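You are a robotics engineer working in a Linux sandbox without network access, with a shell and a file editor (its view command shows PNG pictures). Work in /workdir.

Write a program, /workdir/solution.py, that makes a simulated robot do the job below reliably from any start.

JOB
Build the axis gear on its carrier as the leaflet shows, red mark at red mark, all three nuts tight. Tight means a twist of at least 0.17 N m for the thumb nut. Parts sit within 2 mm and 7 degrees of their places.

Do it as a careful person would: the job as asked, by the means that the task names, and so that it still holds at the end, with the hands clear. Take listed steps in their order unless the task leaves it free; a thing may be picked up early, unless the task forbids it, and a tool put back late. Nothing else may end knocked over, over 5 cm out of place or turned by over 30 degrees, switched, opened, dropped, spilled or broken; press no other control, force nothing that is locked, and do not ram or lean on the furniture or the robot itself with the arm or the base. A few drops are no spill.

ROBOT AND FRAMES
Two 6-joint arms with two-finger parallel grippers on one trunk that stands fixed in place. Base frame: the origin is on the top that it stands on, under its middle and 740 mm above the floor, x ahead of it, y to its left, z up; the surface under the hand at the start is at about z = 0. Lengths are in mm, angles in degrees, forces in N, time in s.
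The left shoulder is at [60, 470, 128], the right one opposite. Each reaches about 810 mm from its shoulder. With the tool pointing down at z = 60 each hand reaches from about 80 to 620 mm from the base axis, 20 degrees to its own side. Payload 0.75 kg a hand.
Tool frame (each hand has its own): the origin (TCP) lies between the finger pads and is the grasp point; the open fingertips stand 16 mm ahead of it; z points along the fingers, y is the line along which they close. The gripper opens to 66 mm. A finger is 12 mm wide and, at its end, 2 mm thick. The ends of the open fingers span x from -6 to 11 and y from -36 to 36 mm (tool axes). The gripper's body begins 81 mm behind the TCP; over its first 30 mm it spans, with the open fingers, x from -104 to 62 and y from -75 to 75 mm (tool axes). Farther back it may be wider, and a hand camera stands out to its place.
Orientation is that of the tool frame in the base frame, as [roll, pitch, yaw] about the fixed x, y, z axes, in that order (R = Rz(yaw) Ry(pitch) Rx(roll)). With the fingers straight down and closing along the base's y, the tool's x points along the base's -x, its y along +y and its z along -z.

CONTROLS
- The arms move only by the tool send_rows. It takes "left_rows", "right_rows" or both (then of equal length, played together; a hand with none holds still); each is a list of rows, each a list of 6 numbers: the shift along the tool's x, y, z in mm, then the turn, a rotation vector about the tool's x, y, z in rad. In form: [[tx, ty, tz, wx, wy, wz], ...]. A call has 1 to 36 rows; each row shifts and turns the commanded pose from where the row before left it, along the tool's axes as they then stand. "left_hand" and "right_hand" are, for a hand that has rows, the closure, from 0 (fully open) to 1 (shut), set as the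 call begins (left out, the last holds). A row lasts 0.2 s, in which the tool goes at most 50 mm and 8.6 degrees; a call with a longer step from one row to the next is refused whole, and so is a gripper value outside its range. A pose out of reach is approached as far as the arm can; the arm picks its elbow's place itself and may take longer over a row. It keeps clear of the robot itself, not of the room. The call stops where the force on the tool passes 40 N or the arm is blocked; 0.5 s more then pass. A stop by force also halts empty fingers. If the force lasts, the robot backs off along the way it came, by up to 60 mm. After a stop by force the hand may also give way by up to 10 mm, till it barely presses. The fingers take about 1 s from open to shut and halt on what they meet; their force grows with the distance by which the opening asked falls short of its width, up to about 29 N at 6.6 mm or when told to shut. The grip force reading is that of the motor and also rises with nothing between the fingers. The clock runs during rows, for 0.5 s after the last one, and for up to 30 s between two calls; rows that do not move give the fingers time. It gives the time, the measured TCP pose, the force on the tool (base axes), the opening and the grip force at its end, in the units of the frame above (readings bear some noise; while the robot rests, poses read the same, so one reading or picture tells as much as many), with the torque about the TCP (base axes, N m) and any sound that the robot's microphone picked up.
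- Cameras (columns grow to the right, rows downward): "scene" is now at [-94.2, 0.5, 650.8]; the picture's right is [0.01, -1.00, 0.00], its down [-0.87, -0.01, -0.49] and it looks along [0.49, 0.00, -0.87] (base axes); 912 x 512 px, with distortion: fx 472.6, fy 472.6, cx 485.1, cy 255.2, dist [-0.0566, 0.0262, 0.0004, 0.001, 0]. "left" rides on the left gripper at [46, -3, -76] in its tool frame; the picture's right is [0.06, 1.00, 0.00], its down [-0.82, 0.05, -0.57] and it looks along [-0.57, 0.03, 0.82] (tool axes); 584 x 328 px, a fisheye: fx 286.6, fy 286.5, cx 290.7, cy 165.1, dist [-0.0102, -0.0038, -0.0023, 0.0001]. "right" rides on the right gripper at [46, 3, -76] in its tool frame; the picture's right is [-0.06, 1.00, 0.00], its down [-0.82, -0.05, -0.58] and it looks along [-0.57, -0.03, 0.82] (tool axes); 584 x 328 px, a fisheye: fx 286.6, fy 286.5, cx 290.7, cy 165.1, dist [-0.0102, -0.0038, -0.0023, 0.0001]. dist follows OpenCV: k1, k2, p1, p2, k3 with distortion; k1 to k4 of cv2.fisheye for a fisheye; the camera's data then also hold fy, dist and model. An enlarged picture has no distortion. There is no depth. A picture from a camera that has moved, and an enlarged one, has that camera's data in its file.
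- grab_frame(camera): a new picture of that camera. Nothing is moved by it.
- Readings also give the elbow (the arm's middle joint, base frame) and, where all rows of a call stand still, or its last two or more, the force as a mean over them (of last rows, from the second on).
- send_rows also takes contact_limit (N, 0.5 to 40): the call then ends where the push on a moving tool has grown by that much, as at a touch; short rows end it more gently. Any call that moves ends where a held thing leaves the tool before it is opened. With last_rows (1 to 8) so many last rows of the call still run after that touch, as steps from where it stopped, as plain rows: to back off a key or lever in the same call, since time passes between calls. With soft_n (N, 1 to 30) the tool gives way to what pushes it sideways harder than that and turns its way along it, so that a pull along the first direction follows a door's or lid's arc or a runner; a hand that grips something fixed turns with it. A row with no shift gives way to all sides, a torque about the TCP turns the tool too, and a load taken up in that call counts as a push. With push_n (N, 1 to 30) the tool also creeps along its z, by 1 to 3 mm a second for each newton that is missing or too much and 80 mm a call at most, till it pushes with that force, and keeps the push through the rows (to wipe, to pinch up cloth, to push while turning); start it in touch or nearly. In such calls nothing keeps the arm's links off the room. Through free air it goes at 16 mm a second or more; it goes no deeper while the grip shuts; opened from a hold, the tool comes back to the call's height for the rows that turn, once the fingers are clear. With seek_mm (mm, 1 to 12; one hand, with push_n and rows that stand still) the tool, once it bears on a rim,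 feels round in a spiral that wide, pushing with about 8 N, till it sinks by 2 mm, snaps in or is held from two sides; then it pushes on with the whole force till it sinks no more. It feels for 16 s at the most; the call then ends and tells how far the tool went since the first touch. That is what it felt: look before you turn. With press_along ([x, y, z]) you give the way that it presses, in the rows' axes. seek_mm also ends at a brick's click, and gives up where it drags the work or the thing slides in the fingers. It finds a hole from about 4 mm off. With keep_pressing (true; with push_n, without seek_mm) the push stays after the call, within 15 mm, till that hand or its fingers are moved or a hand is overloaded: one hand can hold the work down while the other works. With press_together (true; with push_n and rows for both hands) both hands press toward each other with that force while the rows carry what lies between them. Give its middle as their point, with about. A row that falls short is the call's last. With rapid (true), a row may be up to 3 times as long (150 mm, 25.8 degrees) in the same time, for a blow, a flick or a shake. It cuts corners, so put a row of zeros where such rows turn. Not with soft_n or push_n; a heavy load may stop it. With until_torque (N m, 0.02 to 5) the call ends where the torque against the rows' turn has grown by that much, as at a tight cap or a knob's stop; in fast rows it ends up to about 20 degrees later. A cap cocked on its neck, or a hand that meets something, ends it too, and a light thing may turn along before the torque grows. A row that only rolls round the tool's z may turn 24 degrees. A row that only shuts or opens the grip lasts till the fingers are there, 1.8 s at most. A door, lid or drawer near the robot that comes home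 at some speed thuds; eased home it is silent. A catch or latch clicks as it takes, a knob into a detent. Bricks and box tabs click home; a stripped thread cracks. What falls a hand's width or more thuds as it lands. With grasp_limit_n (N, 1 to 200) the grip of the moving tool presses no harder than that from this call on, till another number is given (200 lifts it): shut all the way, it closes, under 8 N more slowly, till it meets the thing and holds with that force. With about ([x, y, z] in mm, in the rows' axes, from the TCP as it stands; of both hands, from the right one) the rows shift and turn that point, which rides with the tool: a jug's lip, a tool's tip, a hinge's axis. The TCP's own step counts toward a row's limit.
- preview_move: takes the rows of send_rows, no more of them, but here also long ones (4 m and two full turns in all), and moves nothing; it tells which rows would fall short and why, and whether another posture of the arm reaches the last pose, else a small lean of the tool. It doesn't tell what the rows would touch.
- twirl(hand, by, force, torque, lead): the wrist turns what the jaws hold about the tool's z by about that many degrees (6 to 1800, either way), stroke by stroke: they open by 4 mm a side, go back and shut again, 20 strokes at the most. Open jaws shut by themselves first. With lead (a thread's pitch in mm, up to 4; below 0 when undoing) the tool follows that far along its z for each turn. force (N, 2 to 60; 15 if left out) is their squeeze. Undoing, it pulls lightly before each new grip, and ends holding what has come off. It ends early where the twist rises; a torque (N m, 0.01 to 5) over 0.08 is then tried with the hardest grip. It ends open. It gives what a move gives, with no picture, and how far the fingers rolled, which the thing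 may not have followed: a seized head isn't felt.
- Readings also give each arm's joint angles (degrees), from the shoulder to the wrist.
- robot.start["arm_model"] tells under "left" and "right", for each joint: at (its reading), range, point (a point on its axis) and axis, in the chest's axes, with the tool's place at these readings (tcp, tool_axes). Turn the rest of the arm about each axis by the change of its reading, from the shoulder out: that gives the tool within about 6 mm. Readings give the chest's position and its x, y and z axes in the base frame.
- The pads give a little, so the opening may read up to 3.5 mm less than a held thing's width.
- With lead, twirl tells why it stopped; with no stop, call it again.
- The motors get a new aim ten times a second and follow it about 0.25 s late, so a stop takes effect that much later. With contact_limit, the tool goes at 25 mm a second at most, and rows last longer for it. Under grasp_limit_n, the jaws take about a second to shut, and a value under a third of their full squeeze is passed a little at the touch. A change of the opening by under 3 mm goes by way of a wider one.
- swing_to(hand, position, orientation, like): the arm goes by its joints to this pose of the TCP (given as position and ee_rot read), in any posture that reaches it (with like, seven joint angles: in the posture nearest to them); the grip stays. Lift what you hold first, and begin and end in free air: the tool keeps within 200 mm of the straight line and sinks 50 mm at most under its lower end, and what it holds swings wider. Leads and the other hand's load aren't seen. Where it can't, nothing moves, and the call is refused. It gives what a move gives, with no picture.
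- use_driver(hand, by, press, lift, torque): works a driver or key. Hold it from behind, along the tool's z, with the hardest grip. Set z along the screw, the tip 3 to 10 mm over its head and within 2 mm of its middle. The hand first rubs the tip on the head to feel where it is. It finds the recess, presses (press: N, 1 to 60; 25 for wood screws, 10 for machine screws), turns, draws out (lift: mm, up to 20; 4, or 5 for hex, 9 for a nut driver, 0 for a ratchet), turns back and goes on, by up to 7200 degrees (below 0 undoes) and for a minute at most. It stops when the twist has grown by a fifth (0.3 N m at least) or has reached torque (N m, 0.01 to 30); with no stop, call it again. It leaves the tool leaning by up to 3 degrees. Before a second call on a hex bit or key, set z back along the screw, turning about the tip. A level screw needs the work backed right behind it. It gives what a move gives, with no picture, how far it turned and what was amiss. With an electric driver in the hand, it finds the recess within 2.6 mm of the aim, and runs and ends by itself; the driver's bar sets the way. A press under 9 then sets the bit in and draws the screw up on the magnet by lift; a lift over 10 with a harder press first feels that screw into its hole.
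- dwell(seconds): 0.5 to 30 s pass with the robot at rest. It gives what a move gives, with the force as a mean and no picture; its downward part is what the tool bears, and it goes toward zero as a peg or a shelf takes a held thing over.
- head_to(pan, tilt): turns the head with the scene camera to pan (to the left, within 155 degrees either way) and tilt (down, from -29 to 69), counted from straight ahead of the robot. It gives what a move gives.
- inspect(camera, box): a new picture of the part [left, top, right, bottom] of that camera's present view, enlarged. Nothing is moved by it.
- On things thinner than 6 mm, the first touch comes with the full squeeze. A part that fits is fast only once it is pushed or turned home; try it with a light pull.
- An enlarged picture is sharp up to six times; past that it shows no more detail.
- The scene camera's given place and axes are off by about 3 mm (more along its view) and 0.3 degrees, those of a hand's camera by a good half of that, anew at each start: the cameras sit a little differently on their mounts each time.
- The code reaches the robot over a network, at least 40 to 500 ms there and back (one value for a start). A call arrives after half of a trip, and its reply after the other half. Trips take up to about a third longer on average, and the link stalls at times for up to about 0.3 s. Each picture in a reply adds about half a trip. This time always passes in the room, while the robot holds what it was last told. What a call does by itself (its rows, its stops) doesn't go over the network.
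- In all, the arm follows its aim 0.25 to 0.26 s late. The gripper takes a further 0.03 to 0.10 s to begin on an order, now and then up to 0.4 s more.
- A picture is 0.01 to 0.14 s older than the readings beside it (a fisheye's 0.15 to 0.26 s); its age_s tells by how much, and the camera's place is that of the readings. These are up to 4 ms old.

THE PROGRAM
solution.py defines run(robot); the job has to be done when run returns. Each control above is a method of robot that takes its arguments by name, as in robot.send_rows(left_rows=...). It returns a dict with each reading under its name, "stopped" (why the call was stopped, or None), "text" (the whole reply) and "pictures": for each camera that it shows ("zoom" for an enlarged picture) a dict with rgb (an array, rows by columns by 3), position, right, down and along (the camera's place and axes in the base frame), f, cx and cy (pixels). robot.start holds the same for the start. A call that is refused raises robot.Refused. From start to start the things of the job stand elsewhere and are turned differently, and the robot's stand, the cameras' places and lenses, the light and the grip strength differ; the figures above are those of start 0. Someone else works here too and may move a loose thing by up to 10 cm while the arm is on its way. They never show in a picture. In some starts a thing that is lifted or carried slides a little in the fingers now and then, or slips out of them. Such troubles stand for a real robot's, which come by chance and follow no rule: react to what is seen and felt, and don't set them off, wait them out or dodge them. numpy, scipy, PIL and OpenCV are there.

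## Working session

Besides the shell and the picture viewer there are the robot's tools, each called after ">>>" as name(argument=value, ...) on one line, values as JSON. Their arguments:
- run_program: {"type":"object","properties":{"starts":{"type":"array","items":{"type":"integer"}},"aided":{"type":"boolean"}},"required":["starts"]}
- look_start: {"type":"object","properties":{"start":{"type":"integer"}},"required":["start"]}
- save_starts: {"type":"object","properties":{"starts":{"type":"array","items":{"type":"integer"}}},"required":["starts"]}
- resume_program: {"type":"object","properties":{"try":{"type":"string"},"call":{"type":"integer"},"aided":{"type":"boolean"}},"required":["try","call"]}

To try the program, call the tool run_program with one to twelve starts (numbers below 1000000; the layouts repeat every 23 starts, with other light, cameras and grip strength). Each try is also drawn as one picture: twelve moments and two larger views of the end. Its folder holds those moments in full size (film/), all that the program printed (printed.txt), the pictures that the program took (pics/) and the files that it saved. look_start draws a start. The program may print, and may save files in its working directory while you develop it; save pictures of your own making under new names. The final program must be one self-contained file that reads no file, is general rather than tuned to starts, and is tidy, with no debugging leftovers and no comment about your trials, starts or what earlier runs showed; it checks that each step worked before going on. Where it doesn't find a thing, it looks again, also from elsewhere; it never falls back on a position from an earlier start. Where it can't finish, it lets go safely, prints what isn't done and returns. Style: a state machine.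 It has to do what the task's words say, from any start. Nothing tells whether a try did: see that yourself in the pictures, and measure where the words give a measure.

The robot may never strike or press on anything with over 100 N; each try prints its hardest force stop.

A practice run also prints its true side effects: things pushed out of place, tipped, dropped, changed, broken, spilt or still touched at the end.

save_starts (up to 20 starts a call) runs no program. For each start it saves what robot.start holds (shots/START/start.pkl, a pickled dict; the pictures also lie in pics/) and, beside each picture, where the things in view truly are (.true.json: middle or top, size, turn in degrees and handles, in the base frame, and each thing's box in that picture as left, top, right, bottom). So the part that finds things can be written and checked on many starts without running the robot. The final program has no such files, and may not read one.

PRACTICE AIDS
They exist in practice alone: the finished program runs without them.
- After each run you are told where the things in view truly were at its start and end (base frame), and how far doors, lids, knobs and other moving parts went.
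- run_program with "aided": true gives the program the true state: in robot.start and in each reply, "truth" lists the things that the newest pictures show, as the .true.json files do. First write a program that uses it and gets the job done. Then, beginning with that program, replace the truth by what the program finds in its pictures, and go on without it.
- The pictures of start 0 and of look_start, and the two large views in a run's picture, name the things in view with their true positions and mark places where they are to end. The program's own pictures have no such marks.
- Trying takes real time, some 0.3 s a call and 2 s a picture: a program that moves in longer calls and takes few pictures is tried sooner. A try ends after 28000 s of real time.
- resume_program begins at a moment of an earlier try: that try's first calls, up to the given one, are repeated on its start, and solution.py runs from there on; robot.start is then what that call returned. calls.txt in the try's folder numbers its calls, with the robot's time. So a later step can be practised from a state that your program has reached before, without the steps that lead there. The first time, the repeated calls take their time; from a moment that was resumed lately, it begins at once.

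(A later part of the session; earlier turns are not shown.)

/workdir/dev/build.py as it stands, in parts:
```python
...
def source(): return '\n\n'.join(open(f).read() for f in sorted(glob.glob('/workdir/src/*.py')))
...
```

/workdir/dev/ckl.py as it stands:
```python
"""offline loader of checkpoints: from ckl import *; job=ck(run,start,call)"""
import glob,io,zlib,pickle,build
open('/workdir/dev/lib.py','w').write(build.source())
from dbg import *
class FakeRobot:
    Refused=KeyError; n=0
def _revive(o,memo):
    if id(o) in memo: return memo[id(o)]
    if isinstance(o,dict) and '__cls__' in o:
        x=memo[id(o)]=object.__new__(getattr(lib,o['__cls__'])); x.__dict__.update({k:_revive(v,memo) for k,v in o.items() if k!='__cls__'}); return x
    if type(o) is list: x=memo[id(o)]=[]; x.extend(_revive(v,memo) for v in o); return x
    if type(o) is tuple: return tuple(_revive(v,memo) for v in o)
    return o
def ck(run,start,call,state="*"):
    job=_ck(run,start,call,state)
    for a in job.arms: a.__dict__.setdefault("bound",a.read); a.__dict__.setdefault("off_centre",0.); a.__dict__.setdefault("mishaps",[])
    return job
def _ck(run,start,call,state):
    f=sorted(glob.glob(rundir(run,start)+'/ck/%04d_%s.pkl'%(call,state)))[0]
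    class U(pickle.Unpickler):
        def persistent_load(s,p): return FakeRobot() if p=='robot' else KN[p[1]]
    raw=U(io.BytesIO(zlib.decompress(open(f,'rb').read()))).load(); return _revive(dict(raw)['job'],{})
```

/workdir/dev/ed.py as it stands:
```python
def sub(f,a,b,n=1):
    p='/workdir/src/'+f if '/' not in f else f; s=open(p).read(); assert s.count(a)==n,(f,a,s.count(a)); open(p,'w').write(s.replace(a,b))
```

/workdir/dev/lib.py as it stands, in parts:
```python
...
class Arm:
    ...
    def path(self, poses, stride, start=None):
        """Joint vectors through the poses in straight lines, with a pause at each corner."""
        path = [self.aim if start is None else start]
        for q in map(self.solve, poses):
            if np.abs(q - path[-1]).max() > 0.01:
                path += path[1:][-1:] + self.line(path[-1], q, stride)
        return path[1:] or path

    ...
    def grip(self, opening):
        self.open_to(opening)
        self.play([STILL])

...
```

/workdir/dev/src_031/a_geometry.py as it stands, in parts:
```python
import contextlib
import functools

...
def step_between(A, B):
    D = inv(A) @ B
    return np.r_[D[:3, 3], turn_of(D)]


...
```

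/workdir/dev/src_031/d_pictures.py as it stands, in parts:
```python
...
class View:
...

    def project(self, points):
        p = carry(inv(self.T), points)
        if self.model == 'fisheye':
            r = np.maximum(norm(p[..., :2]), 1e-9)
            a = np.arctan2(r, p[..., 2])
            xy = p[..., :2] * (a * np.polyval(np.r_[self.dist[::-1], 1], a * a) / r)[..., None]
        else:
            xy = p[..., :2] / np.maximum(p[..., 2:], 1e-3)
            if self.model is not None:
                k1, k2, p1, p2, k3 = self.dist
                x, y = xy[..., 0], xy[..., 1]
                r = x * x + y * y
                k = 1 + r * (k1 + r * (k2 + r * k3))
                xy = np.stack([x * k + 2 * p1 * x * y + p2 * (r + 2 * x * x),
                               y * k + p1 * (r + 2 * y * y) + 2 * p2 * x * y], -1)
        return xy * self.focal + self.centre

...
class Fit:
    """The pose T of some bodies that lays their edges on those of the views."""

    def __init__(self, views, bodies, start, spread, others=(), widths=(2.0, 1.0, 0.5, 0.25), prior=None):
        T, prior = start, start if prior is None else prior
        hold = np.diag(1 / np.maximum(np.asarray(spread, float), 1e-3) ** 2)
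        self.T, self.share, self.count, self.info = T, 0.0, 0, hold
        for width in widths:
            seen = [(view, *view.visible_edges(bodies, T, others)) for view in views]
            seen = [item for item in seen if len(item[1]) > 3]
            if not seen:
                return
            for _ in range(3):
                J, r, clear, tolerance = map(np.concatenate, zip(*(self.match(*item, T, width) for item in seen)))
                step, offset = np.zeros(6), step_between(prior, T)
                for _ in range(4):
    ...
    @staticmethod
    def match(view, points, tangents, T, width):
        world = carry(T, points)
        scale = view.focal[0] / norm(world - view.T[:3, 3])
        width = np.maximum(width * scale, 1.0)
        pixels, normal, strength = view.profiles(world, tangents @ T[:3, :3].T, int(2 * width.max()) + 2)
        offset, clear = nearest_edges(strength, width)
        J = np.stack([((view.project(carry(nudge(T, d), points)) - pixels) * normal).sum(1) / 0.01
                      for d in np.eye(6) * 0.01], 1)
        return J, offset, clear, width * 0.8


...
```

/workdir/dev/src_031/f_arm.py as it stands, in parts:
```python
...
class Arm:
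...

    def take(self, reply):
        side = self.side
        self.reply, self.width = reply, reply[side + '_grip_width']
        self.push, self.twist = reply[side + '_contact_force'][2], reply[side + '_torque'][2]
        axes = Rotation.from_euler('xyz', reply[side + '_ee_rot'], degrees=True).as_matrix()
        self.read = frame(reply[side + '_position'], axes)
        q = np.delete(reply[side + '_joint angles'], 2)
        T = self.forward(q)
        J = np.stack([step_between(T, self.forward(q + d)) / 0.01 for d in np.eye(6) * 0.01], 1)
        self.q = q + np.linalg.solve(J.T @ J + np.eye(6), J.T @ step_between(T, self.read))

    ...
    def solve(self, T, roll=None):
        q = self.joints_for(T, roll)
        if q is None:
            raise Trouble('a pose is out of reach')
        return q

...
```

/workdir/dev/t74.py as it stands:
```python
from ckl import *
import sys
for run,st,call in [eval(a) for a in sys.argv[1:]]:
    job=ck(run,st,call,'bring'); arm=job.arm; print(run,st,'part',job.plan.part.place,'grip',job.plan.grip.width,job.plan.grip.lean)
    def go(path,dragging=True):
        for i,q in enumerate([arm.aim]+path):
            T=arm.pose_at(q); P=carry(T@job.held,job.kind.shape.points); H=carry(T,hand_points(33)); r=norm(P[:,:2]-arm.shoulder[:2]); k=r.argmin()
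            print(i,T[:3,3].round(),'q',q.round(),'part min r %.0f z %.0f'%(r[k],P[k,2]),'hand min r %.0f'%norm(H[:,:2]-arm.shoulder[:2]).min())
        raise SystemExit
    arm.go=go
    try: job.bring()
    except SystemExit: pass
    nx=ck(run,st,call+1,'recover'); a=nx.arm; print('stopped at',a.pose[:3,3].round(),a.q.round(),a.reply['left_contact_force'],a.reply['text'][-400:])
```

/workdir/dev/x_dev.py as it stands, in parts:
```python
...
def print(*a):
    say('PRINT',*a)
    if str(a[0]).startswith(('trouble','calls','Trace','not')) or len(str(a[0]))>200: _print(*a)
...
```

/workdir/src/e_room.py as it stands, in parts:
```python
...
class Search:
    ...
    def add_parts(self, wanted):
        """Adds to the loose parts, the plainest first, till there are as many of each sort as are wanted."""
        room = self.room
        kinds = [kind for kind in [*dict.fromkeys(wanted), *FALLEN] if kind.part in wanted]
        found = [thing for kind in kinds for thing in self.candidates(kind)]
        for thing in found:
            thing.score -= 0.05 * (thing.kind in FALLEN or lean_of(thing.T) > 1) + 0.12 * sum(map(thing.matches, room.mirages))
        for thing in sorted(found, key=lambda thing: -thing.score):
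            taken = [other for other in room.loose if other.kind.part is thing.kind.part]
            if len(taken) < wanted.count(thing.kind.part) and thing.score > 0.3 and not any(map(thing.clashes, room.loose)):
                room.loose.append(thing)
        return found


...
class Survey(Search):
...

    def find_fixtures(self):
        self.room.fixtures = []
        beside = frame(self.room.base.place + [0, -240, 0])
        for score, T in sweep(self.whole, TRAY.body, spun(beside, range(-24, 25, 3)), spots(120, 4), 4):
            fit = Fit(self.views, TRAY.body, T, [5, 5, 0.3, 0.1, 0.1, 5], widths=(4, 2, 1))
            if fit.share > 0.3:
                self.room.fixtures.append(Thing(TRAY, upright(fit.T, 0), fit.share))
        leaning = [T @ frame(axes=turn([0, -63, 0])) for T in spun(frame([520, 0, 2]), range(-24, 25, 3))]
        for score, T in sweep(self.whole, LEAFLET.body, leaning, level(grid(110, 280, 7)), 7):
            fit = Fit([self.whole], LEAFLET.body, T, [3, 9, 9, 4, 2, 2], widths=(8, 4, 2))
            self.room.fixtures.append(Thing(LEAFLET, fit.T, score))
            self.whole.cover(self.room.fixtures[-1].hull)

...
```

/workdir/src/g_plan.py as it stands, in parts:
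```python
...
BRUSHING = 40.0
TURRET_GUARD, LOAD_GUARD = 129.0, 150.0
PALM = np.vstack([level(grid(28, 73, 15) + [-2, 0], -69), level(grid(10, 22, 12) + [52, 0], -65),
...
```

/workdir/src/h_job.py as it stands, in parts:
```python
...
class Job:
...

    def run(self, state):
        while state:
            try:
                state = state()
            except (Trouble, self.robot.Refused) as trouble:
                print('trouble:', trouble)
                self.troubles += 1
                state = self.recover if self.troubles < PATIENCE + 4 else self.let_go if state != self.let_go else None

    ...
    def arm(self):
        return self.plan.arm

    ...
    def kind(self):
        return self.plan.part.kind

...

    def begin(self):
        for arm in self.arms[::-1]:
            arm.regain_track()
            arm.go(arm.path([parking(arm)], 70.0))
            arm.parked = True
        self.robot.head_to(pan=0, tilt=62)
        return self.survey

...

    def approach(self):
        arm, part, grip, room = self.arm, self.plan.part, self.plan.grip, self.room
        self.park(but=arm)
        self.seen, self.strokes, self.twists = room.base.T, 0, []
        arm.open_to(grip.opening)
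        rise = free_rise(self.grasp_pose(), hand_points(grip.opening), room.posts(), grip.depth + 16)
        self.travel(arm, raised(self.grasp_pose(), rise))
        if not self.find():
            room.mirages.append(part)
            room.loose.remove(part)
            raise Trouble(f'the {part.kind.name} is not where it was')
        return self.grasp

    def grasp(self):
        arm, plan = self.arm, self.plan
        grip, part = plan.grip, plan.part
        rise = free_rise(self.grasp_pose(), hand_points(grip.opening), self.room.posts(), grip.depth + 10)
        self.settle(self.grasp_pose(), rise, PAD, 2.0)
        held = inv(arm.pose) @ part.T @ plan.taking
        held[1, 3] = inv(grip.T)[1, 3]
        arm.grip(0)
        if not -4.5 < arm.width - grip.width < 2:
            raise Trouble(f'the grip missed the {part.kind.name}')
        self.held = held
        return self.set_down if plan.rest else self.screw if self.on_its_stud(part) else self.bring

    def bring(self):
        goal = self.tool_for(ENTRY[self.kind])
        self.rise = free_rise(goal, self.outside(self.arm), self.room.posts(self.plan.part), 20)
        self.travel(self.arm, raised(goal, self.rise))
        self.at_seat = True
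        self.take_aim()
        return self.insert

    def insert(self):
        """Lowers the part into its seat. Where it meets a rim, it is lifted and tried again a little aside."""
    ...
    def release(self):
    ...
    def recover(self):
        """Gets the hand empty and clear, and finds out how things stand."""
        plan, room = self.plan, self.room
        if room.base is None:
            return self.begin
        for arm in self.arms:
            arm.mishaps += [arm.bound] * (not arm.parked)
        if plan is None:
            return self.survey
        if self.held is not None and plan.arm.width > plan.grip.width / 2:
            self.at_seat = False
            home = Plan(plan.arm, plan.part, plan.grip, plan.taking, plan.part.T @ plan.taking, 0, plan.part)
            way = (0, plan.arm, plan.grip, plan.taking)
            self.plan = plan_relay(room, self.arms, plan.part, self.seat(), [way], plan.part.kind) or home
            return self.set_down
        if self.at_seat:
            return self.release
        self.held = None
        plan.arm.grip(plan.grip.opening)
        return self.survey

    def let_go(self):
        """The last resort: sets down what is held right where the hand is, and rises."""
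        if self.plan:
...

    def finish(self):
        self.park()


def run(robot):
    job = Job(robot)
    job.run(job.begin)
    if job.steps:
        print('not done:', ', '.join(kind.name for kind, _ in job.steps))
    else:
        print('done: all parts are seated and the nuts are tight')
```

```bash
cd /workdir/runs; for d in 0[12][0-9]_start* 03*_start*; do s=${d#*start}; l=$((s%23)); if [ $l = 7 -o $l = 4 -o $l = 22 -o $l = 5 ] && [ -f $d/trace.txt ]; then echo "$d L$l: $(grep -A14 '== approach blue disc' $d/trace.txt | grep -E 'approach|best blue|TEXT' | head -3 | cut -c1-130 | tr '\n' '|' | sed 's/  */ /g')"; fi; done | tail -22
```

```text
021_start120 L5: [85 147] == approach blue disc left lean 0 cost 5.7 blue disc [357.94 193.3 0. ]|[88 151] best blue disc share 0.71 n 298 [ 0.5 0.25 -1.23 0.02 0.07 -0.07] rivals |[93 161] best blue disc share 0.60 n 249 [ 0.58 -1.14 0.61 0.03 0.17 1. ] rivals |
021_start122 L7: [107 174] == approach blue disc left lean 0 cost 5.3 blue disc [214.72 486.21 0. ]|[110 179] best blue disc share 0.64 n 295 [ 1.81 -0.96 -0.23 -0.13 0.03 0.16] rivals |[115 188] best blue disc share 0.68 n 234 [ 2.7 -1.21 0.12 -0.29 -0.16 0.6 ] rivals 0.22@6|
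023_start120 L5: 
024_start120 L5: 
024_start122 L7: 
025_start142 L4: [105 175] == approach blue disc left lean 0 cost 5.4 blue disc [229.55 418. 0. ]|[108 179] best blue disc share 0.70 n 297 [ 1.85 -1.32 -0.42 -0.05 0.04 0.12] rivals |[113 188] best blue disc share 0.68 n 250 [ 2.72 1.54 0.83 -0.01 -0.06 -1.22] rivals 0.25@2|
026_start120 L5: 
026_start142 L4: 
027_start160 L22: [87 152] == approach blue disc left lean 10 cost 7.7 blue disc [ 95.57 302.45 0. ]|[91 158] best blue disc share 0.71 n 288 [-1.3 -0.41 -0.24 0.04 -0.02 -0.15] rivals |[96 168] best blue disc share 0.69 n 245 [ 2.1 1.19 0.27 -0.2 -0.15 -1.21] rivals |
027_start166 L5: [109 210] == approach blue disc left lean 0 cost 5.7 blue disc [354.44 189.65 0. ]|[112 215] best blue disc share 0.71 n 292 [ 0.58 -0.11 -1.39 -0.03 0.04 -0.06] rivals |[117 225] best blue disc share 0.64 n 238 [ 1.27 -0.71 -0.04 -0.05 0.39 0.81] rivals |
027_start168 L7: [115 214] == approach blue disc left lean 0 cost 5.3 blue disc [211.43 489.76 0. ]|[118 220] best blue disc share 0.62 n 291 [ 1.52 -0.26 0.65 -0.12 0.07 0.14] rivals |[123 230] best blue disc share 0.56 n 248 [ 1.43 -0.72 -0.49 -0.24 -0.26 1.14] rivals 0.23@3|
028_start160 L22: [88 151] == approach blue disc left lean 10 cost 7.7 blue disc [ 95.48 302.54 0. ]|[92 158] best blue disc share 0.71 n 290 [-0.98 -0.59 -0.32 0.05 -0.01 -0.14] rivals |[97 168] best blue disc share 0.67 n 248 [ 1.61 1.09 0.55 -0.08 -0.3 -1.27] rivals 0.29@2 0.21@2|
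028_start168 L7: [105 197] == approach blue disc left lean 0 cost 5.3 blue disc [211.47 489.94 0. ]|[108 203] best blue disc share 0.63 n 295 [ 2.14 -1.04 0.13 -0.12 0.07 0.13] rivals |[113 214] best blue disc share 0.58 n 247 [ 1.37 -0.43 -0.31 0. -0.26 1.03] rivals 0.22@3 0.26@2|
029_start4 L4: [79 124] == approach blue disc left lean 0 cost 5.4 blue disc [227.54 420. 0. ]|[82 128] best blue disc share 0.71 n 292 [ 1.82 -1.86 -0.31 -0.1 0.05 0.09] rivals |[87 138] best blue disc share 0.66 n 235 [ 2.41 0.95 0.14 0.26 -0.11 -0.95] rivals 0.26@2 0.22@4|
029_start5 L5: [85 119] == approach blue disc left lean 0 cost 5.7 blue disc [352.52 189.67 0. ]|[88 122] best blue disc share 0.69 n 280 [ 0.5 0.33 -1.25 -0.03 0.06 -0.06] rivals |[93 131] best blue disc share 0.67 n 238 [1.27 0.09 0.55 0.09 0.07 1.06] rivals 0.26@2 0.26@2|
029_start7 L7: [83 154] == approach blue disc left lean 0 cost 5.4 blue disc [213.53 482.31 0. ]|[86 160] best blue disc share 0.63 n 298 [ 1.76 -1.72 0.64 -0.13 0.05 0.24] rivals |[91 171] best blue disc share 0.66 n 252 [ 1.14 -1.07 -0.22 -0.17 -0.03 1.33] rivals 0.27@2 0.26@2|
030_start183 L22: [111 210] == approach blue disc left lean 10 cost 7.0 blue disc [ 89.57 301.42 0. ]|[113 216] TEXT send_rows None | left hand out of reach, approached as far as the arm can: row 10 (row 10: the arm would meet the|[131 225] == approach blue disc left lean 10 cost 7.4 blue disc [ 89.57 301.42 0. ]|
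030_start188 L4: [163 277] == approach blue disc left lean 0 cost 5.4 blue disc [228.55 419.66 0. ]|[166 282] best blue disc share 0.73 n 302 [ 2.36 -1.51 -0.31 -0.09 0.03 0.08] rivals |[188 299] == approach blue disc left lean 0 cost 5.7 blue disc [152.26 147.4 4.09]|
030_start189 L5: [135 213] == approach blue disc left lean 0 cost 5.7 blue disc [352.84 194.17 0. ]|[139 220] best blue disc share 0.03 n 286 [-0.47 -0.09 -0.39 0. -0.01 -0.05] rivals 0.04@5 0.04@4 0.05@9 0.06@9 0.05@9 0.05|[155 225] == approach blue disc left lean 0 cost 5.7 blue disc [282.85 183.28 0. ]|
031_start183 L22: [111 228] == approach blue disc left lean 10 cost 7.0 blue disc [ 89.56 301.41 0. ]|[113 234] TEXT send_rows None | left hand out of reach, approached as far as the arm can: row 10 (row 10: the arm would meet the|[131 242] == approach blue disc left lean 10 cost 7.4 blue disc [ 89.55 301.41 0. ]|
031_start188 L4: [140 255] == approach blue disc left lean 0 cost 5.4 blue disc [228.55 419.73 0. ]|[143 260] best blue disc share 0.73 n 304 [ 2.26 -1.12 -0.5 -0.08 0.02 0.08] rivals |[148 269] best blue disc share 0.67 n 252 [ 1.06 -0.89 0.27 0.19 0.02 -0.22] rivals 0.25@3 0.30@1|
031_start189 L5: [111 192] == approach blue disc left lean 0 cost 5.7 blue disc [352.86 194.12 0. ]|[114 196] best blue disc share 0.69 n 288 [ 0.49 0.31 -1.34 -0.01 0.07 -0.04] rivals |[135 212] == approach blue disc left lean 0 cost 72.5 blue disc [290.77 23.02 67.29]|
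```

```bash
cd /workdir/dev; python t74.py 28,178,112 2>&1 | tail -30
```

```text
5 [231. 425.  29.] q [ 14. -21. 153.   1.  49.  10.] part min r 111 z 21 hand min r 98
6 [238. 423.  30.] q [ 14. -19. 151.   1.  49.  11.] part min r 118 z 22 hand min r 105
7 [245. 421.  31.] q [ 15. -18. 150.   1.  49.  11.] part min r 125 z 22 hand min r 112
8 [251. 418.  31.] q [ 15. -17. 149.   1.  49.  11.] part min r 132 z 23 hand min r 118
9 [258. 416.  32.] q [ 15. -15. 147.   1.  49.  11.] part min r 139 z 24 hand min r 125
10 [265. 414.  33.] q [ 15. -14. 146.   1.  49.  11.] part min r 147 z 24 hand min r 132
11 [268. 413.  33.] q [ 15. -13. 145.   1.  49.  11.] part min r 150 z 25 hand min r 135
12 [268. 413.  58.] q [ 15. -17. 143.   1.  55.  11.] part min r 150 z 49 hand min r 135
13 [268. 413.  82.] q [ 15. -20. 140.   1.  62.  11.] part min r 150 z 74 hand min r 135
14 [268. 413.  82.] q [ 15. -20. 140.   1.  62.  11.] part min r 150 z 74 hand min r 135
15 [272. 391.  85.] q [ 20. -19. 138.   1.  62.  14.] part min r 161 z 76 hand min r 142
16 [279. 347.  89.] q [ 29. -14. 133.   1.  62.  19.] part min r 187 z 81 hand min r 160
17 [286. 303.  94.] q [ 36.  -9. 127.   1.  63.  24.] part min r 219 z 86 hand min r 184
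18 [293. 259.  99.] q [ 42.  -3. 120.   1.  65.  29.] part min r 253 z 91 hand min r 212
19 [300. 215. 103.] q [ 47.   2. 111.   1.  67.  34.] part min r 289 z 95 hand min r 245
20 [307. 171. 108.] q [ 50.   9. 102.   1.  70.  39.] part min r 327 z 100 hand min r 281
21 [314. 127. 113.] q [53. 15. 92.  1. 74. 44.] part min r 366 z 105 hand min r 320
22 [321.  83. 117.] q [56. 23. 80.  1. 79. 49.] part min r 407 z 109 hand min r 361
23 [328.  39. 122.] q [58. 31. 65.  1. 85. 54.] part min r 449 z 114 hand min r 403
24 [331.  17. 124.] q [59. 36. 56.  1. 89. 57.] part min r 470 z 106 hand min r 425
25 [331.  17. 124.] q [59. 36. 56.  1. 89. 57.] part min r 470 z 106 hand min r 425
26 [331.  17.  99.] q [59. 37. 60.  1. 85. 57.] part min r 470 z 81 hand min r 425
stopped at [230. 425.  84.] [ 14. -30. 146.   1.  64.  11.] [3.9, -1.6, 0.7] orce: 0.0
right_joint angles: [4.7, -13.2, 0.0, 107.2, 0.6, 84.6, -2.4]
right_elbow: [50.8, -469.9, 435.2]
left joints allow a turn about the tool's z of: [180.0, -160.0]
chest position: [0.0, -0.1, 128.0]
chest axes: [[1.0, 0.0, 0.0], [0.0, 1.0, 0.0], [0.0, 0.0, 1.0]]
head pan, tilt: [0.1, 62.1]
stopped in row 9 (left hand): the held thing left the tool; the commanded pose is now the measured one
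```

```bash
cd /workdir/dev; python - <<'E'
from ed import sub
sub('g_plan.py','TURRET_GUARD, LOAD_GUARD = 129.0, 150.0','TURRET_GUARD, LOAD_GUARD = 129.0, 133.0')
sub('h_job.py','''        if plan is None:
            return self.survey
        if self.held is not None and''','''        if plan is None or not self.steps:
            return self.survey if self.steps else self.finish
        if self.held is not None and''')
sub('h_job.py','''        plan.arm.grip(plan.grip.opening)
        return self.survey
''','''        plan.arm.grip(plan.grip.opening)
        if plan.arm.width < plan.grip.opening - 4:
            plan.arm.grip(plan.arm.width - 4)
        return self.survey
''')
sub('h_job.py','''        """Gets the hand empty and clear, and finds out how things stand."""''','''        """Gets the hand empty and clear, and finds out how things stand. Fingers that jam on opening are eased."""''')
sub('h_job.py','''    def begin(self):
''','''    def begin(self):
        """Moves the arms out of sight and turns the head to the table; another way if the base was not seen."""
''')
sub('h_job.py','self.robot.head_to(pan=0, tilt=62)','self.robot.head_to(pan=(0, 8, -8)[self.troubles % 3], tilt=62)')
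E
python - <<'E'
import ast,re,sys
sys.path.insert(0,'/workdir/dev'); import build
s=build.source(); t=ast.parse(s)
defs=set()
for n in ast.walk(t):
    if isinstance(n,(ast.FunctionDef,ast.ClassDef)): defs.add(n.name)
    if isinstance(n,ast.Name) and isinstance(n.ctx,ast.Store): defs.add(n.id)
    if isinstance(n,ast.Attribute) and isinstance(n.ctx,ast.Store): defs.add(n.attr)
loads=set()
for n in ast.walk(t):
    if isinstance(n,ast.Name) and isinstance(n.ctx,ast.Load): loads.add(n.id)
    if isinstance(n,ast.Attribute) and isinstance(n.ctx,ast.Load): loads.add(n.attr)
print('never read',sorted(defs-loads))
# unused locals / args per function
for f in ast.walk(t):
    if isinstance(f,ast.FunctionDef):
        st={n.id for n in ast.walk(f) if isinstance(n,ast.Name) and isinstance(n.ctx,ast.Store)}|{a.arg for a in f.args.args}
        ld={n.id for n in ast.walk(f) if isinstance(n,ast.Name) and isinstance(n.ctx,ast.Load)}
        u=st-ld-{'_','self'}
        if u: print(f.name,'unused',u)
import collections
print(collections.Counter(min(len(l)//10*10,140) for l in s.splitlines() if len(l)>=100))
print([ (i+1,len(l)) for i,l in enumerate(s.splitlines()) if len(l)>128])
print('no docstring:',[f.name for f in ast.walk(t) if isinstance(f,(ast.FunctionDef,ast.ClassDef)) and not ast.get_docstring(f) and f.end_lineno-f.lineno>6])
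E
grep -n "prior\|\.info\|\.count\|anywhere\|least=" ../src/*.py | cut -c1-170; cat x_dev.py | head -120
```

```text
never read ['_']
Counter({100: 88, 110: 62, 120: 38, 130: 2})
[(812, 129), (1474, 129), (1707, 131), (1927, 130)]
no docstring: ['base_shape', 'ring_shape', 'disc_shape', 'rod_shape', 'cover_shape', 'nut_shape', '__init__', 'project', '__init__', 'match', '__init__', 'find_fixtures', '__init__', 'take', 'run', 'approach', 'grasp', 'release']
../src/b_shapes.py:18:def resample(outline, spacing, least=16):
../src/d_pictures.py:74:    def visible_edges(self, bodies, T, others=(), anywhere=False):
../src/d_pictures.py:84:        keep = np.flatnonzero(self.inside(self.project(points)) | anywhere)
../src/d_pictures.py:131:        points, tangents = view.visible_edges(bodies, frame(shifts.mean(0)) @ pose, others, anywhere=True)
../src/d_pictures.py:163:    def __init__(self, views, bodies, start, spread, others=(), widths=(2.0, 1.0, 0.5, 0.25), prior=None):
../src/d_pictures.py:164:        T, prior = start, start if prior is None else prior
../src/d_pictures.py:166:        self.T, self.share, self.count, self.info = T, 0.0, 0, hold
../src/d_pictures.py:174:                step, offset = np.zeros(6), step_between(prior, T)
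../src/d_pictures.py:178:                    self.info = J.T @ (J * w[:, None]) + hold
../src/d_pictures.py:179:                    step = np.linalg.solve(self.info, J.T @ (w * r) - hold @ offset)
../src/d_pictures.py:181:        self.T, self.share, self.count = T, float(agree.mean()), len(agree)
../src/e_room.py:229:            if len(taken) < wanted.count(thing.kind.part) and thing.score > 0.3 and not any(map(thing.clashes, room.loose)):
../src/h_job.py:213:            if fit.share > 0.45 and fit.count > 18:
# ---- dev harness: logs, checkpoints
import pickle,time,os,sys,json,traceback,zlib,io
np.set_printoptions(suppress=True,linewidth=200,precision=2)
LOG=[]; OUT=open('trace.txt','w'); CTX={}
_print=print
def print(*a):
    say('PRINT',*a)
    if str(a[0]).startswith(('trouble','calls','Trace','not')) or len(str(a[0]))>200: _print(*a)
def say(*a): _print('[%d %.0f]'%(CTX['robot'].n,CTX['robot'].t),*a,file=OUT,flush=True)
class Spy:
    def __init__(s,r,n): s.r=r; s.n=n; s.start=r.start; s.Refused=r.Refused; s.t=0
    def __getattr__(s,k):
        def f(**a):
            s.n+=1; rep=getattr(s.r,k)(**a); s.t=rep.get('t',s.t) or s.t
            odd=[x for x in a if x in('push_n','seek_mm','contact_limit')]
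            if k not in('dwell','send_rows','inspect','grab_frame','swing_to','head_to') or rep['stopped'] or odd or any(w in rep['text'] for w in('ound','short','reach')): say('  TEXT',k,rep['stopped'],'|',brief(rep['text']))
            return rep
        return f
def brief(t): return ' / '.join(l for l in t.splitlines() if not l.startswith(('t:','left_','right_','chest','head pan')))[:600]
def keep(tag,view,**k):
    os.makedirs('v',exist_ok=True); name='v/%04d_%s.jpg'%(len(LOG),tag.replace(' ','_')); cv2.imwrite(name,view.rgb[:,:,::-1],[cv2.IMWRITE_JPEG_QUALITY,97,cv2.IMWRITE_JPEG_SAMPLING_FACTOR,cv2.IMWRITE_JPEG_SAMPLING_FACTOR_444])
    view.entry=dict(tag=tag,file=name,call=CTX['robot'].n,fits=[],covered=cv2.imencode('.png',view.covered)[1],pic=dict(f=view.focal[0],fy=view.focal[1],cx=view.centre[0],cy=view.centre[1],model=view.model,dist=view.dist,position=view.T[:3,3],right=view.T[:3,0],down=view.T[:3,1],along=view.T[:3,2]),**k)
    LOG.append(view.entry)
KINDS={k.name:k for k in list(globals().values()) if isinstance(k,Kind)}; SHN={id(k.shape):n for n,k in KINDS.items()}
def wrapm(cls,name,after):
    old=getattr(cls,name)
    def new(self,*a,**k):
        r=old(self,*a,**k); after(self,r,*a,**k); return r
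    new.__name__=name; setattr(cls,name,new)
def _look(self,v,*a,**k): keep(CTX.get('state','')+'_'+CTX.get('kind',''),v,tool=self.pose,q=self.q,width=self.width,side=self.side); say('  look',len(LOG)-1)
wrapm(Arm,'look',_look)
def _fit(self,r,views,bodies,start,spread,others=(),*a,**k):
    e=getattr(views[0],'entry',None)
    if e is not None:
        e['fits'].append(dict(bodies=[(SHN.get(id(s)),T) for s,T in bodies],others=[(SHN.get(id(s)),T) for s,T in others],start=start,T=self.T,share=self.share,spread=spread))
        if not CTX.get('mute'): say('    fit',SHN.get(id(bodies[0][0])),'share %.2f n %d'%(self.share,self.count),step_between(start,self.T))
wrapm(Fit,'__init__',_fit)
def _miss(self,r,p): say('  miss',r,'dq',self.q-self.aim,'F',np.array(self.reply[self.side+'_contact_force']))
wrapm(Arm,'miss',_miss)
wrapm(Arm,'grip',lambda self,r,o,**k:say('  grip',o,'->',self.width,self.reply[self.side+'_grip_force']))
class P(pickle.Pickler):
    def persistent_id(s,o): return 'robot' if isinstance(o,Spy) else ('kind',o.name) if isinstance(o,Kind) else None
    def reducer_override(s,o):
        if type(o).__name__ in CLASSES and not isinstance(o,type): return (dict,([('__cls__',type(o).__name__)],),None,None,iter(o.__dict__.items()))
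        return NotImplemented
def _fs(self,T): say('  SEAT',self.kind.name,step_between(self.plan.goal,T[0]) if T else None)
wrapm(Job,'find_at_seat',_fs)
def _sv(self,r,room,whole,tiles):
    for v in [whole]+tiles: keep('survey',v)
wrapm(Survey,'__init__',_sv)
wrapm(Survey,'find_parts',lambda self,r,w:say('  FOUND',' | '.join('%s %.0f %.0f %.0f s%.2f'%(t.kind.name,*t.place,t.score) for t in self.room.loose),'|| rest',' '.join('%s %.2f'%(t.kind.name,t.score) for t in sorted(r,key=lambda t:-t.score) if not any(map(t.clashes,self.room.loose)))[:150]))
wrapm(Survey,'find_lodged',lambda self,r,k,p:say('  LODGED',' | '.join('%s %s lean %.0f s%.2f'%(t.kind.name,t.place,lean_of(t.T),t.score) for t in self.room.loose if t.kind is k)))
CLASSES=('Job','Arm','Room','Thing','Plan','Grip')
def revive(o,memo):
    if id(o) in memo: return memo[id(o)]
    if isinstance(o,dict) and '__cls__' in o:
        x=memo[id(o)]=object.__new__(globals()[o['__cls__']]); x.__dict__.update({k:revive(v,memo) for k,v in o.items() if k!='__cls__'}); return x
    if type(o) is list: x=memo[id(o)]=[]; x.extend(revive(v,memo) for v in o); return x
    if type(o) is tuple: return tuple(revive(v,memo) for v in o)
    return o
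def load_job(path,spy):
    class U(pickle.Unpickler):
        def persistent_load(s,p): return spy if p=='robot' else KINDS[p[1]]
    raw=U(io.BytesIO(zlib.decompress(open(path,'rb').read()))).load(); d=dict(raw); d['job']=revive(raw['job'],{}); return d
def checkpoint(job,name):
    os.makedirs('ck',exist_ok=True)
    for a in job.arms:
        a.reply={k:v for k,v in a.reply.items() if k!='pictures'}; a.lens=dict(a.lens,rgb=np.zeros_like(a.lens['rgb']))
    b=io.BytesIO(); P(b).dump(dict(job=job,state=name,n=job.robot.n)); open('ck/%04d_%s.pkl'%(job.robot.n,name),'wb').write(zlib.compress(b.getvalue(),1))
def enter(job,name):
    CTX['state']=name; CTX['kind']=job.steps[0][0].name if job.steps else ''
    p=job.plan
    say('==',name,CTX['kind'],*( (p.arm.side,'lean',p.grip.lean,'cost %.1f'%p.cost,'relay %s'%p.rest.place if p.rest else '',p.part.kind.name,p.part.place) if name=='approach' else ()))
    checkpoint(job,name); pickle.dump(LOG,open('log.pkl','wb'))
    if CTX.get('stop') and CTX['stop'](job,name): raise SystemExit
def instrument(names):
    for n in names:
        def mk(n,old):
            def new(self,*a): enter(self,n); return old(self,*a)
            new.__name__=n; return new
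        setattr(Job,n,mk(n,getattr(Job,n)))
import inspect as _i
instrument(STATES)
def run(robot):
    spy=CTX['robot']=Spy(robot,0); CTX['stop']=globals().get('STOP'); t0=time.time()
    try:
        if RESUME:
            d=load_job(RESUME,spy); job=d['job']; spy.n=d['n']; state=getattr(job,globals().get('AT') or d['state'])
            for k,v in Job.__dict__.get('DEFAULTS',{}).items(): job.__dict__.setdefault(k,v)
            if 'PATCH' in globals(): PATCH(job)
        else:
            job=Job(spy); state=job.begin
            if 'PATCH0' in globals(): PATCH0(job)
        job.run(state)
    except SystemExit: pass
    except Exception: say(traceback.format_exc()); print(traceback.format_exc()[-400:])
    pickle.dump(LOG,open('log.pkl','wb')); print('calls',spy.n,'real %.0f s'%(time.time()-t0),'left',len(job.steps))

_bf=best_fit
def best_fit(view,kind,poses,*a):
    CTX['mute']=1; f=_bf(view,kind,poses,*a); CTX['mute']=0; e=getattr(view,'entry',None)
    if e is not None:
        F=e['fits'][-8:]; n=[x for x in F if x['bodies'][0][0]==kind.name and x['T'] is not f.T]; e['fits']=[x for x in e['fits'] if not any(x is y for y in n)]; e['fits'][-1]['start']=poses[0]
        say('    best',kind.name,'share %.2f n %d'%(f.share,f.count),step_between(poses[0],f.T),'rivals',' '.join('%.2f@%.0f'%(x['share'],norm(x['T'][:3,3]-f.T[:3,3])) for x in n if norm(x['T'][:3,3]-f.T[:3,3])>.7))
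    return f

_follow=Arm.follow
def follow(arm,path,*a,**k):
    ok=_follow(arm,path,*a,**k)
    if CTX.get('state') in('tighten','screw'): say('   ','turn' if arm.closure==1 else 'back','pos',arm.pose[:3,3],'d',arm.pose[:3,3]-arm.pose_at(path[-1])[:3,3],'q6 %.1f/%.1f'%(arm.q[5],path[-1][5]),'w',arm.width,'Fz',arm.push,'Tz',arm.reply[arm.side+'_torque'][2])
    return ok
Arm.follow=follow
wrapm(Job,'over_the_stud',lambda self,r:say('  STUD',r,(inv(self.seen)@self.arm.pose@self.held)[:3,3]-self.steps[0][1]))
_rel=Job.release
def release(self):
    if self.kind is NUT: say('TWISTS',np.array(self.twists))
    return _rel(self)
Job.release=release
```

```bash
cd /workdir/dev; python - <<'E'
from ed import sub
sub('d_pictures.py','''    """The pose T of some bodies that lays their edges on those of the views."""

    def __init__(self, views, bodies, start, spread, others=(), widths=(2.0, 1.0, 0.5, 0.25), prior=None):
        T, prior = start, start if prior is None else prior
        hold = np.diag(1 / np.maximum(np.asarray(spread, float), 1e-3) ** 2)
        self.T, self.share, self.count, self.info = T, 0.0, 0, hold
''','''    """The pose T of some bodies that lays their edges on those of the views; share of the count edge points agree.

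    Spread says how far T may be from the start, and widths how far an edge is sought in each round.
    """

    def __init__(self, views, bodies, start, spread, others=(), widths=(2.0, 1.0, 0.5, 0.25)):
        T, hold = start, np.diag(1 / np.maximum(np.asarray(spread, float), 1e-3) ** 2)
        self.T, self.share, self.count = T, 0.0, 0
''')
sub('d_pictures.py','step_between(prior, T)','step_between(start, T)')
sub('d_pictures.py','''                    self.info = J.T @ (J * w[:, None]) + hold
                    step = np.linalg.solve(self.info, J.T @ (w * r) - hold @ offset)
''','''                    step = np.linalg.solve(J.T @ (J * w[:, None]) + hold, J.T @ (w * r) - hold @ offset)
''')
sub('d_pictures.py','''    def match(view, points, tangents, T, width):
''','''    def match(view, points, tangents, T, width):
        """For each edge point: how it moves with the pose, how far off and how clear its edge is, and the tolerance."""
''')
sub('d_pictures.py','''    def project(self, points):
''','''    def project(self, points):
        """The pixels that show the points."""
''')
sub('a_geometry.py','''import contextlib
''','''"""Builds the axis gear on its carrier in the leaflet's order and tightens the three thumb nuts.

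Things are found by laying models of their edges on the pictures: first with the scene camera, then with a hand's
camera, which measures the held part and the assembly in one picture. Lengths are in mm and angles in degrees.

The states of the job (see Job):

    begin -> survey -> calibrate -> search -> choose -> approach -> grasp
    grasp -> bring -> insert -> release -> check -> choose      a part goes to its seat
    insert -> screw <-> tighten -> release                      a thumb nut is run down and tightened
    grasp -> set_down -> choose                                 a part is stood up, or left for the other hand
    any state -> recover -> survey, set_down or release         after a trouble
    choose -> finish                                            all is done, or a step will not succeed
    any state -> let_go                                         recovering does not succeed either
"""
import contextlib
''')
sub('e_room.py','''    def find_fixtures(self):
''','''    def find_fixtures(self):
        """Finds the tray and the leaflet, which the hands must keep clear of."""
''')
sub('e_room.py','''            taken = [other for other in room.loose if other.kind.part is thing.kind.part]
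            if len(taken) < wanted.count(thing.kind.part) and thing.score > 0.3 and not any(map(thing.clashes, room.loose)):
''','''            taken = sum(other.kind.part is thing.kind.part for other in room.loose)
            if taken < wanted.count(thing.kind.part) and thing.score > 0.3 and not any(map(thing.clashes, room.loose)):
''')
sub('f_arm.py','''    def take(self, reply):
''','''    def take(self, reply):
        """Takes over the readings of a reply. The joint angles are refined by the tool's pose, which is read more finely."""
''')
sub('h_job.py','''    def approach(self):
''','''    def approach(self):
        """Brings the open hand over the part and makes sure that it is there."""
''')
sub('h_job.py','''    def grasp(self):
''','''    def grasp(self):
        """Shuts the fingers on the part; their opening tells whether they have it."""
''')
sub('h_job.py','''    def bring(self):
''','''    def bring(self):
        """Carries the part over its seat and looks whether it is still in the hand."""
''')
sub('h_job.py','''    def release(self):
''','''    def release(self):
        """Opens the fingers a little and draws them straight up."""
''')
sub('h_job.py','''    def finish(self):
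''','''    def finish(self):
        """Takes the hands clear of the work."""
''')
sub('h_job.py','''    def run(self, state):
''','''    def run(self, state):
        """Goes from state to state; a trouble leads to recover, and too many in one step to let_go."""
''')
E
grep -n "\.info\|prior" *.py | grep -v "^t[0-9]\|^core\|^lib\|^bundle\|^x_exp" | head; python - <<'E'
import sys; sys.path.insert(0,'/workdir/dev'); import build
for i,l in enumerate(build.source().splitlines()):
    if len(l)>124: print(i+1,len(l),l)
E
python mk.py --stop "len(job.steps)<=16"
```

```text
x_fr.py:29:    a.info=dict(mv=mv,d=bot-top,n=n,m=m)
554 126     """The best of the poses, each tried at all the shifts, with their scores. In part, what is out of view does not count."""
567 127             score[first:first + 250] = ((a * (x * x - y * y) + b * 2 * x * y) * seen).mean(1) / (seen.mean(1) + 0.1) ** in_part
626 126     """The best fit of a part, begun from the first and likeliest of the poses, and from what a near and a wide sweep find."""
653 126     """For each pixel, a bit for each colour that it may show, judged against the wood. Dull steel and shiny black overlap."""
830 129                 for score, T in sweep(view, kind.body, spun(frame(), kind.yaws), places, cell, count=8, apart=kind.radius * 1.5):
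860 127             thing.score -= 0.05 * (thing.kind in FALLEN or lean_of(thing.T) > 1) + 0.12 * sum(map(thing.matches, room.mirages))
898 128                 view.cover(np.vstack([level(circle(radius, (x - back, y)), z) for back in (0, 99) for z in (0, min(top, 120))]))
906 126         found = sweep(self.whole, BASE.body, spun(frame([290, 0, 0]), range(-18, 19, 6)), spots(240, 4), 4, count=3, apart=30)
956 126                 T = max(spun(T, kind.yaws), key=lambda pose: Fit(views, kind.body, pose, [0] * 6, screens, widths[-1:]).share)
1091 125         """Takes over the readings of a reply. The joint angles are refined by the tool's pose, which is read more finely."""
1278 125     sections = [finger_section(z, side, opening) for z in (TIP, 10, 4, -3, -10, -18, -27, -36, -46, -57) for side in (-1, 1)]
1385 125     return min(((awkwardness(arm, T @ grip.T, opening, posts, top, wanted), T) for T in poses), key=lambda option: option[0])
1494 129             poses = [first, clear_of_pole(first), *(raised(T, max(floors) + max(rise)) for T in vias), clear_of_pole(last), last]
1513 125     return next(rise for rise in np.arange(least, least + 300, 4) if clearance(carry(raised(T, rise), points), low, 9.0) > 8)
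1676 127         fit = Fit([view], self.room.assembly(), self.seen, [2, 2, 1.5, 0.4, 0.4, 1], [(self.kind.shape, T)], (2, 1, 0.5, 0.25))
1711 127         slides = np.vstack([spots(12 - 4 * abs(y), 1) + UP * y for y in (-1.5, -0.7, 0, 0.7, 1.5)]) @ arm.pose[:3, [0, 2, 1]].T
1720 126         """Measures the held part and the assembly in one picture. A pin is aimed by its hole, as the ring may have turned."""
1728 131             fit = best_fit(view, HOLE, [seat], spots(3, 1), [1, 1, 0, 0, 0, 0], self.assembly_bodies()[2:] + [(PIN.shape, T)], 8.0)
1952 130             if len(sights) < 2 and not any(map(self.sits_well, sights)) and awkwardness(arm, side, JAW, room.posts(), 0, 30) < 20:
['approach', 'begin', 'bring', 'calibrate', 'check', 'choose', 'finish', 'grasp', 'insert', 'let_go', 'recover', 'release', 'screw', 'search', 'set_down', 'survey', 'tighten']
```

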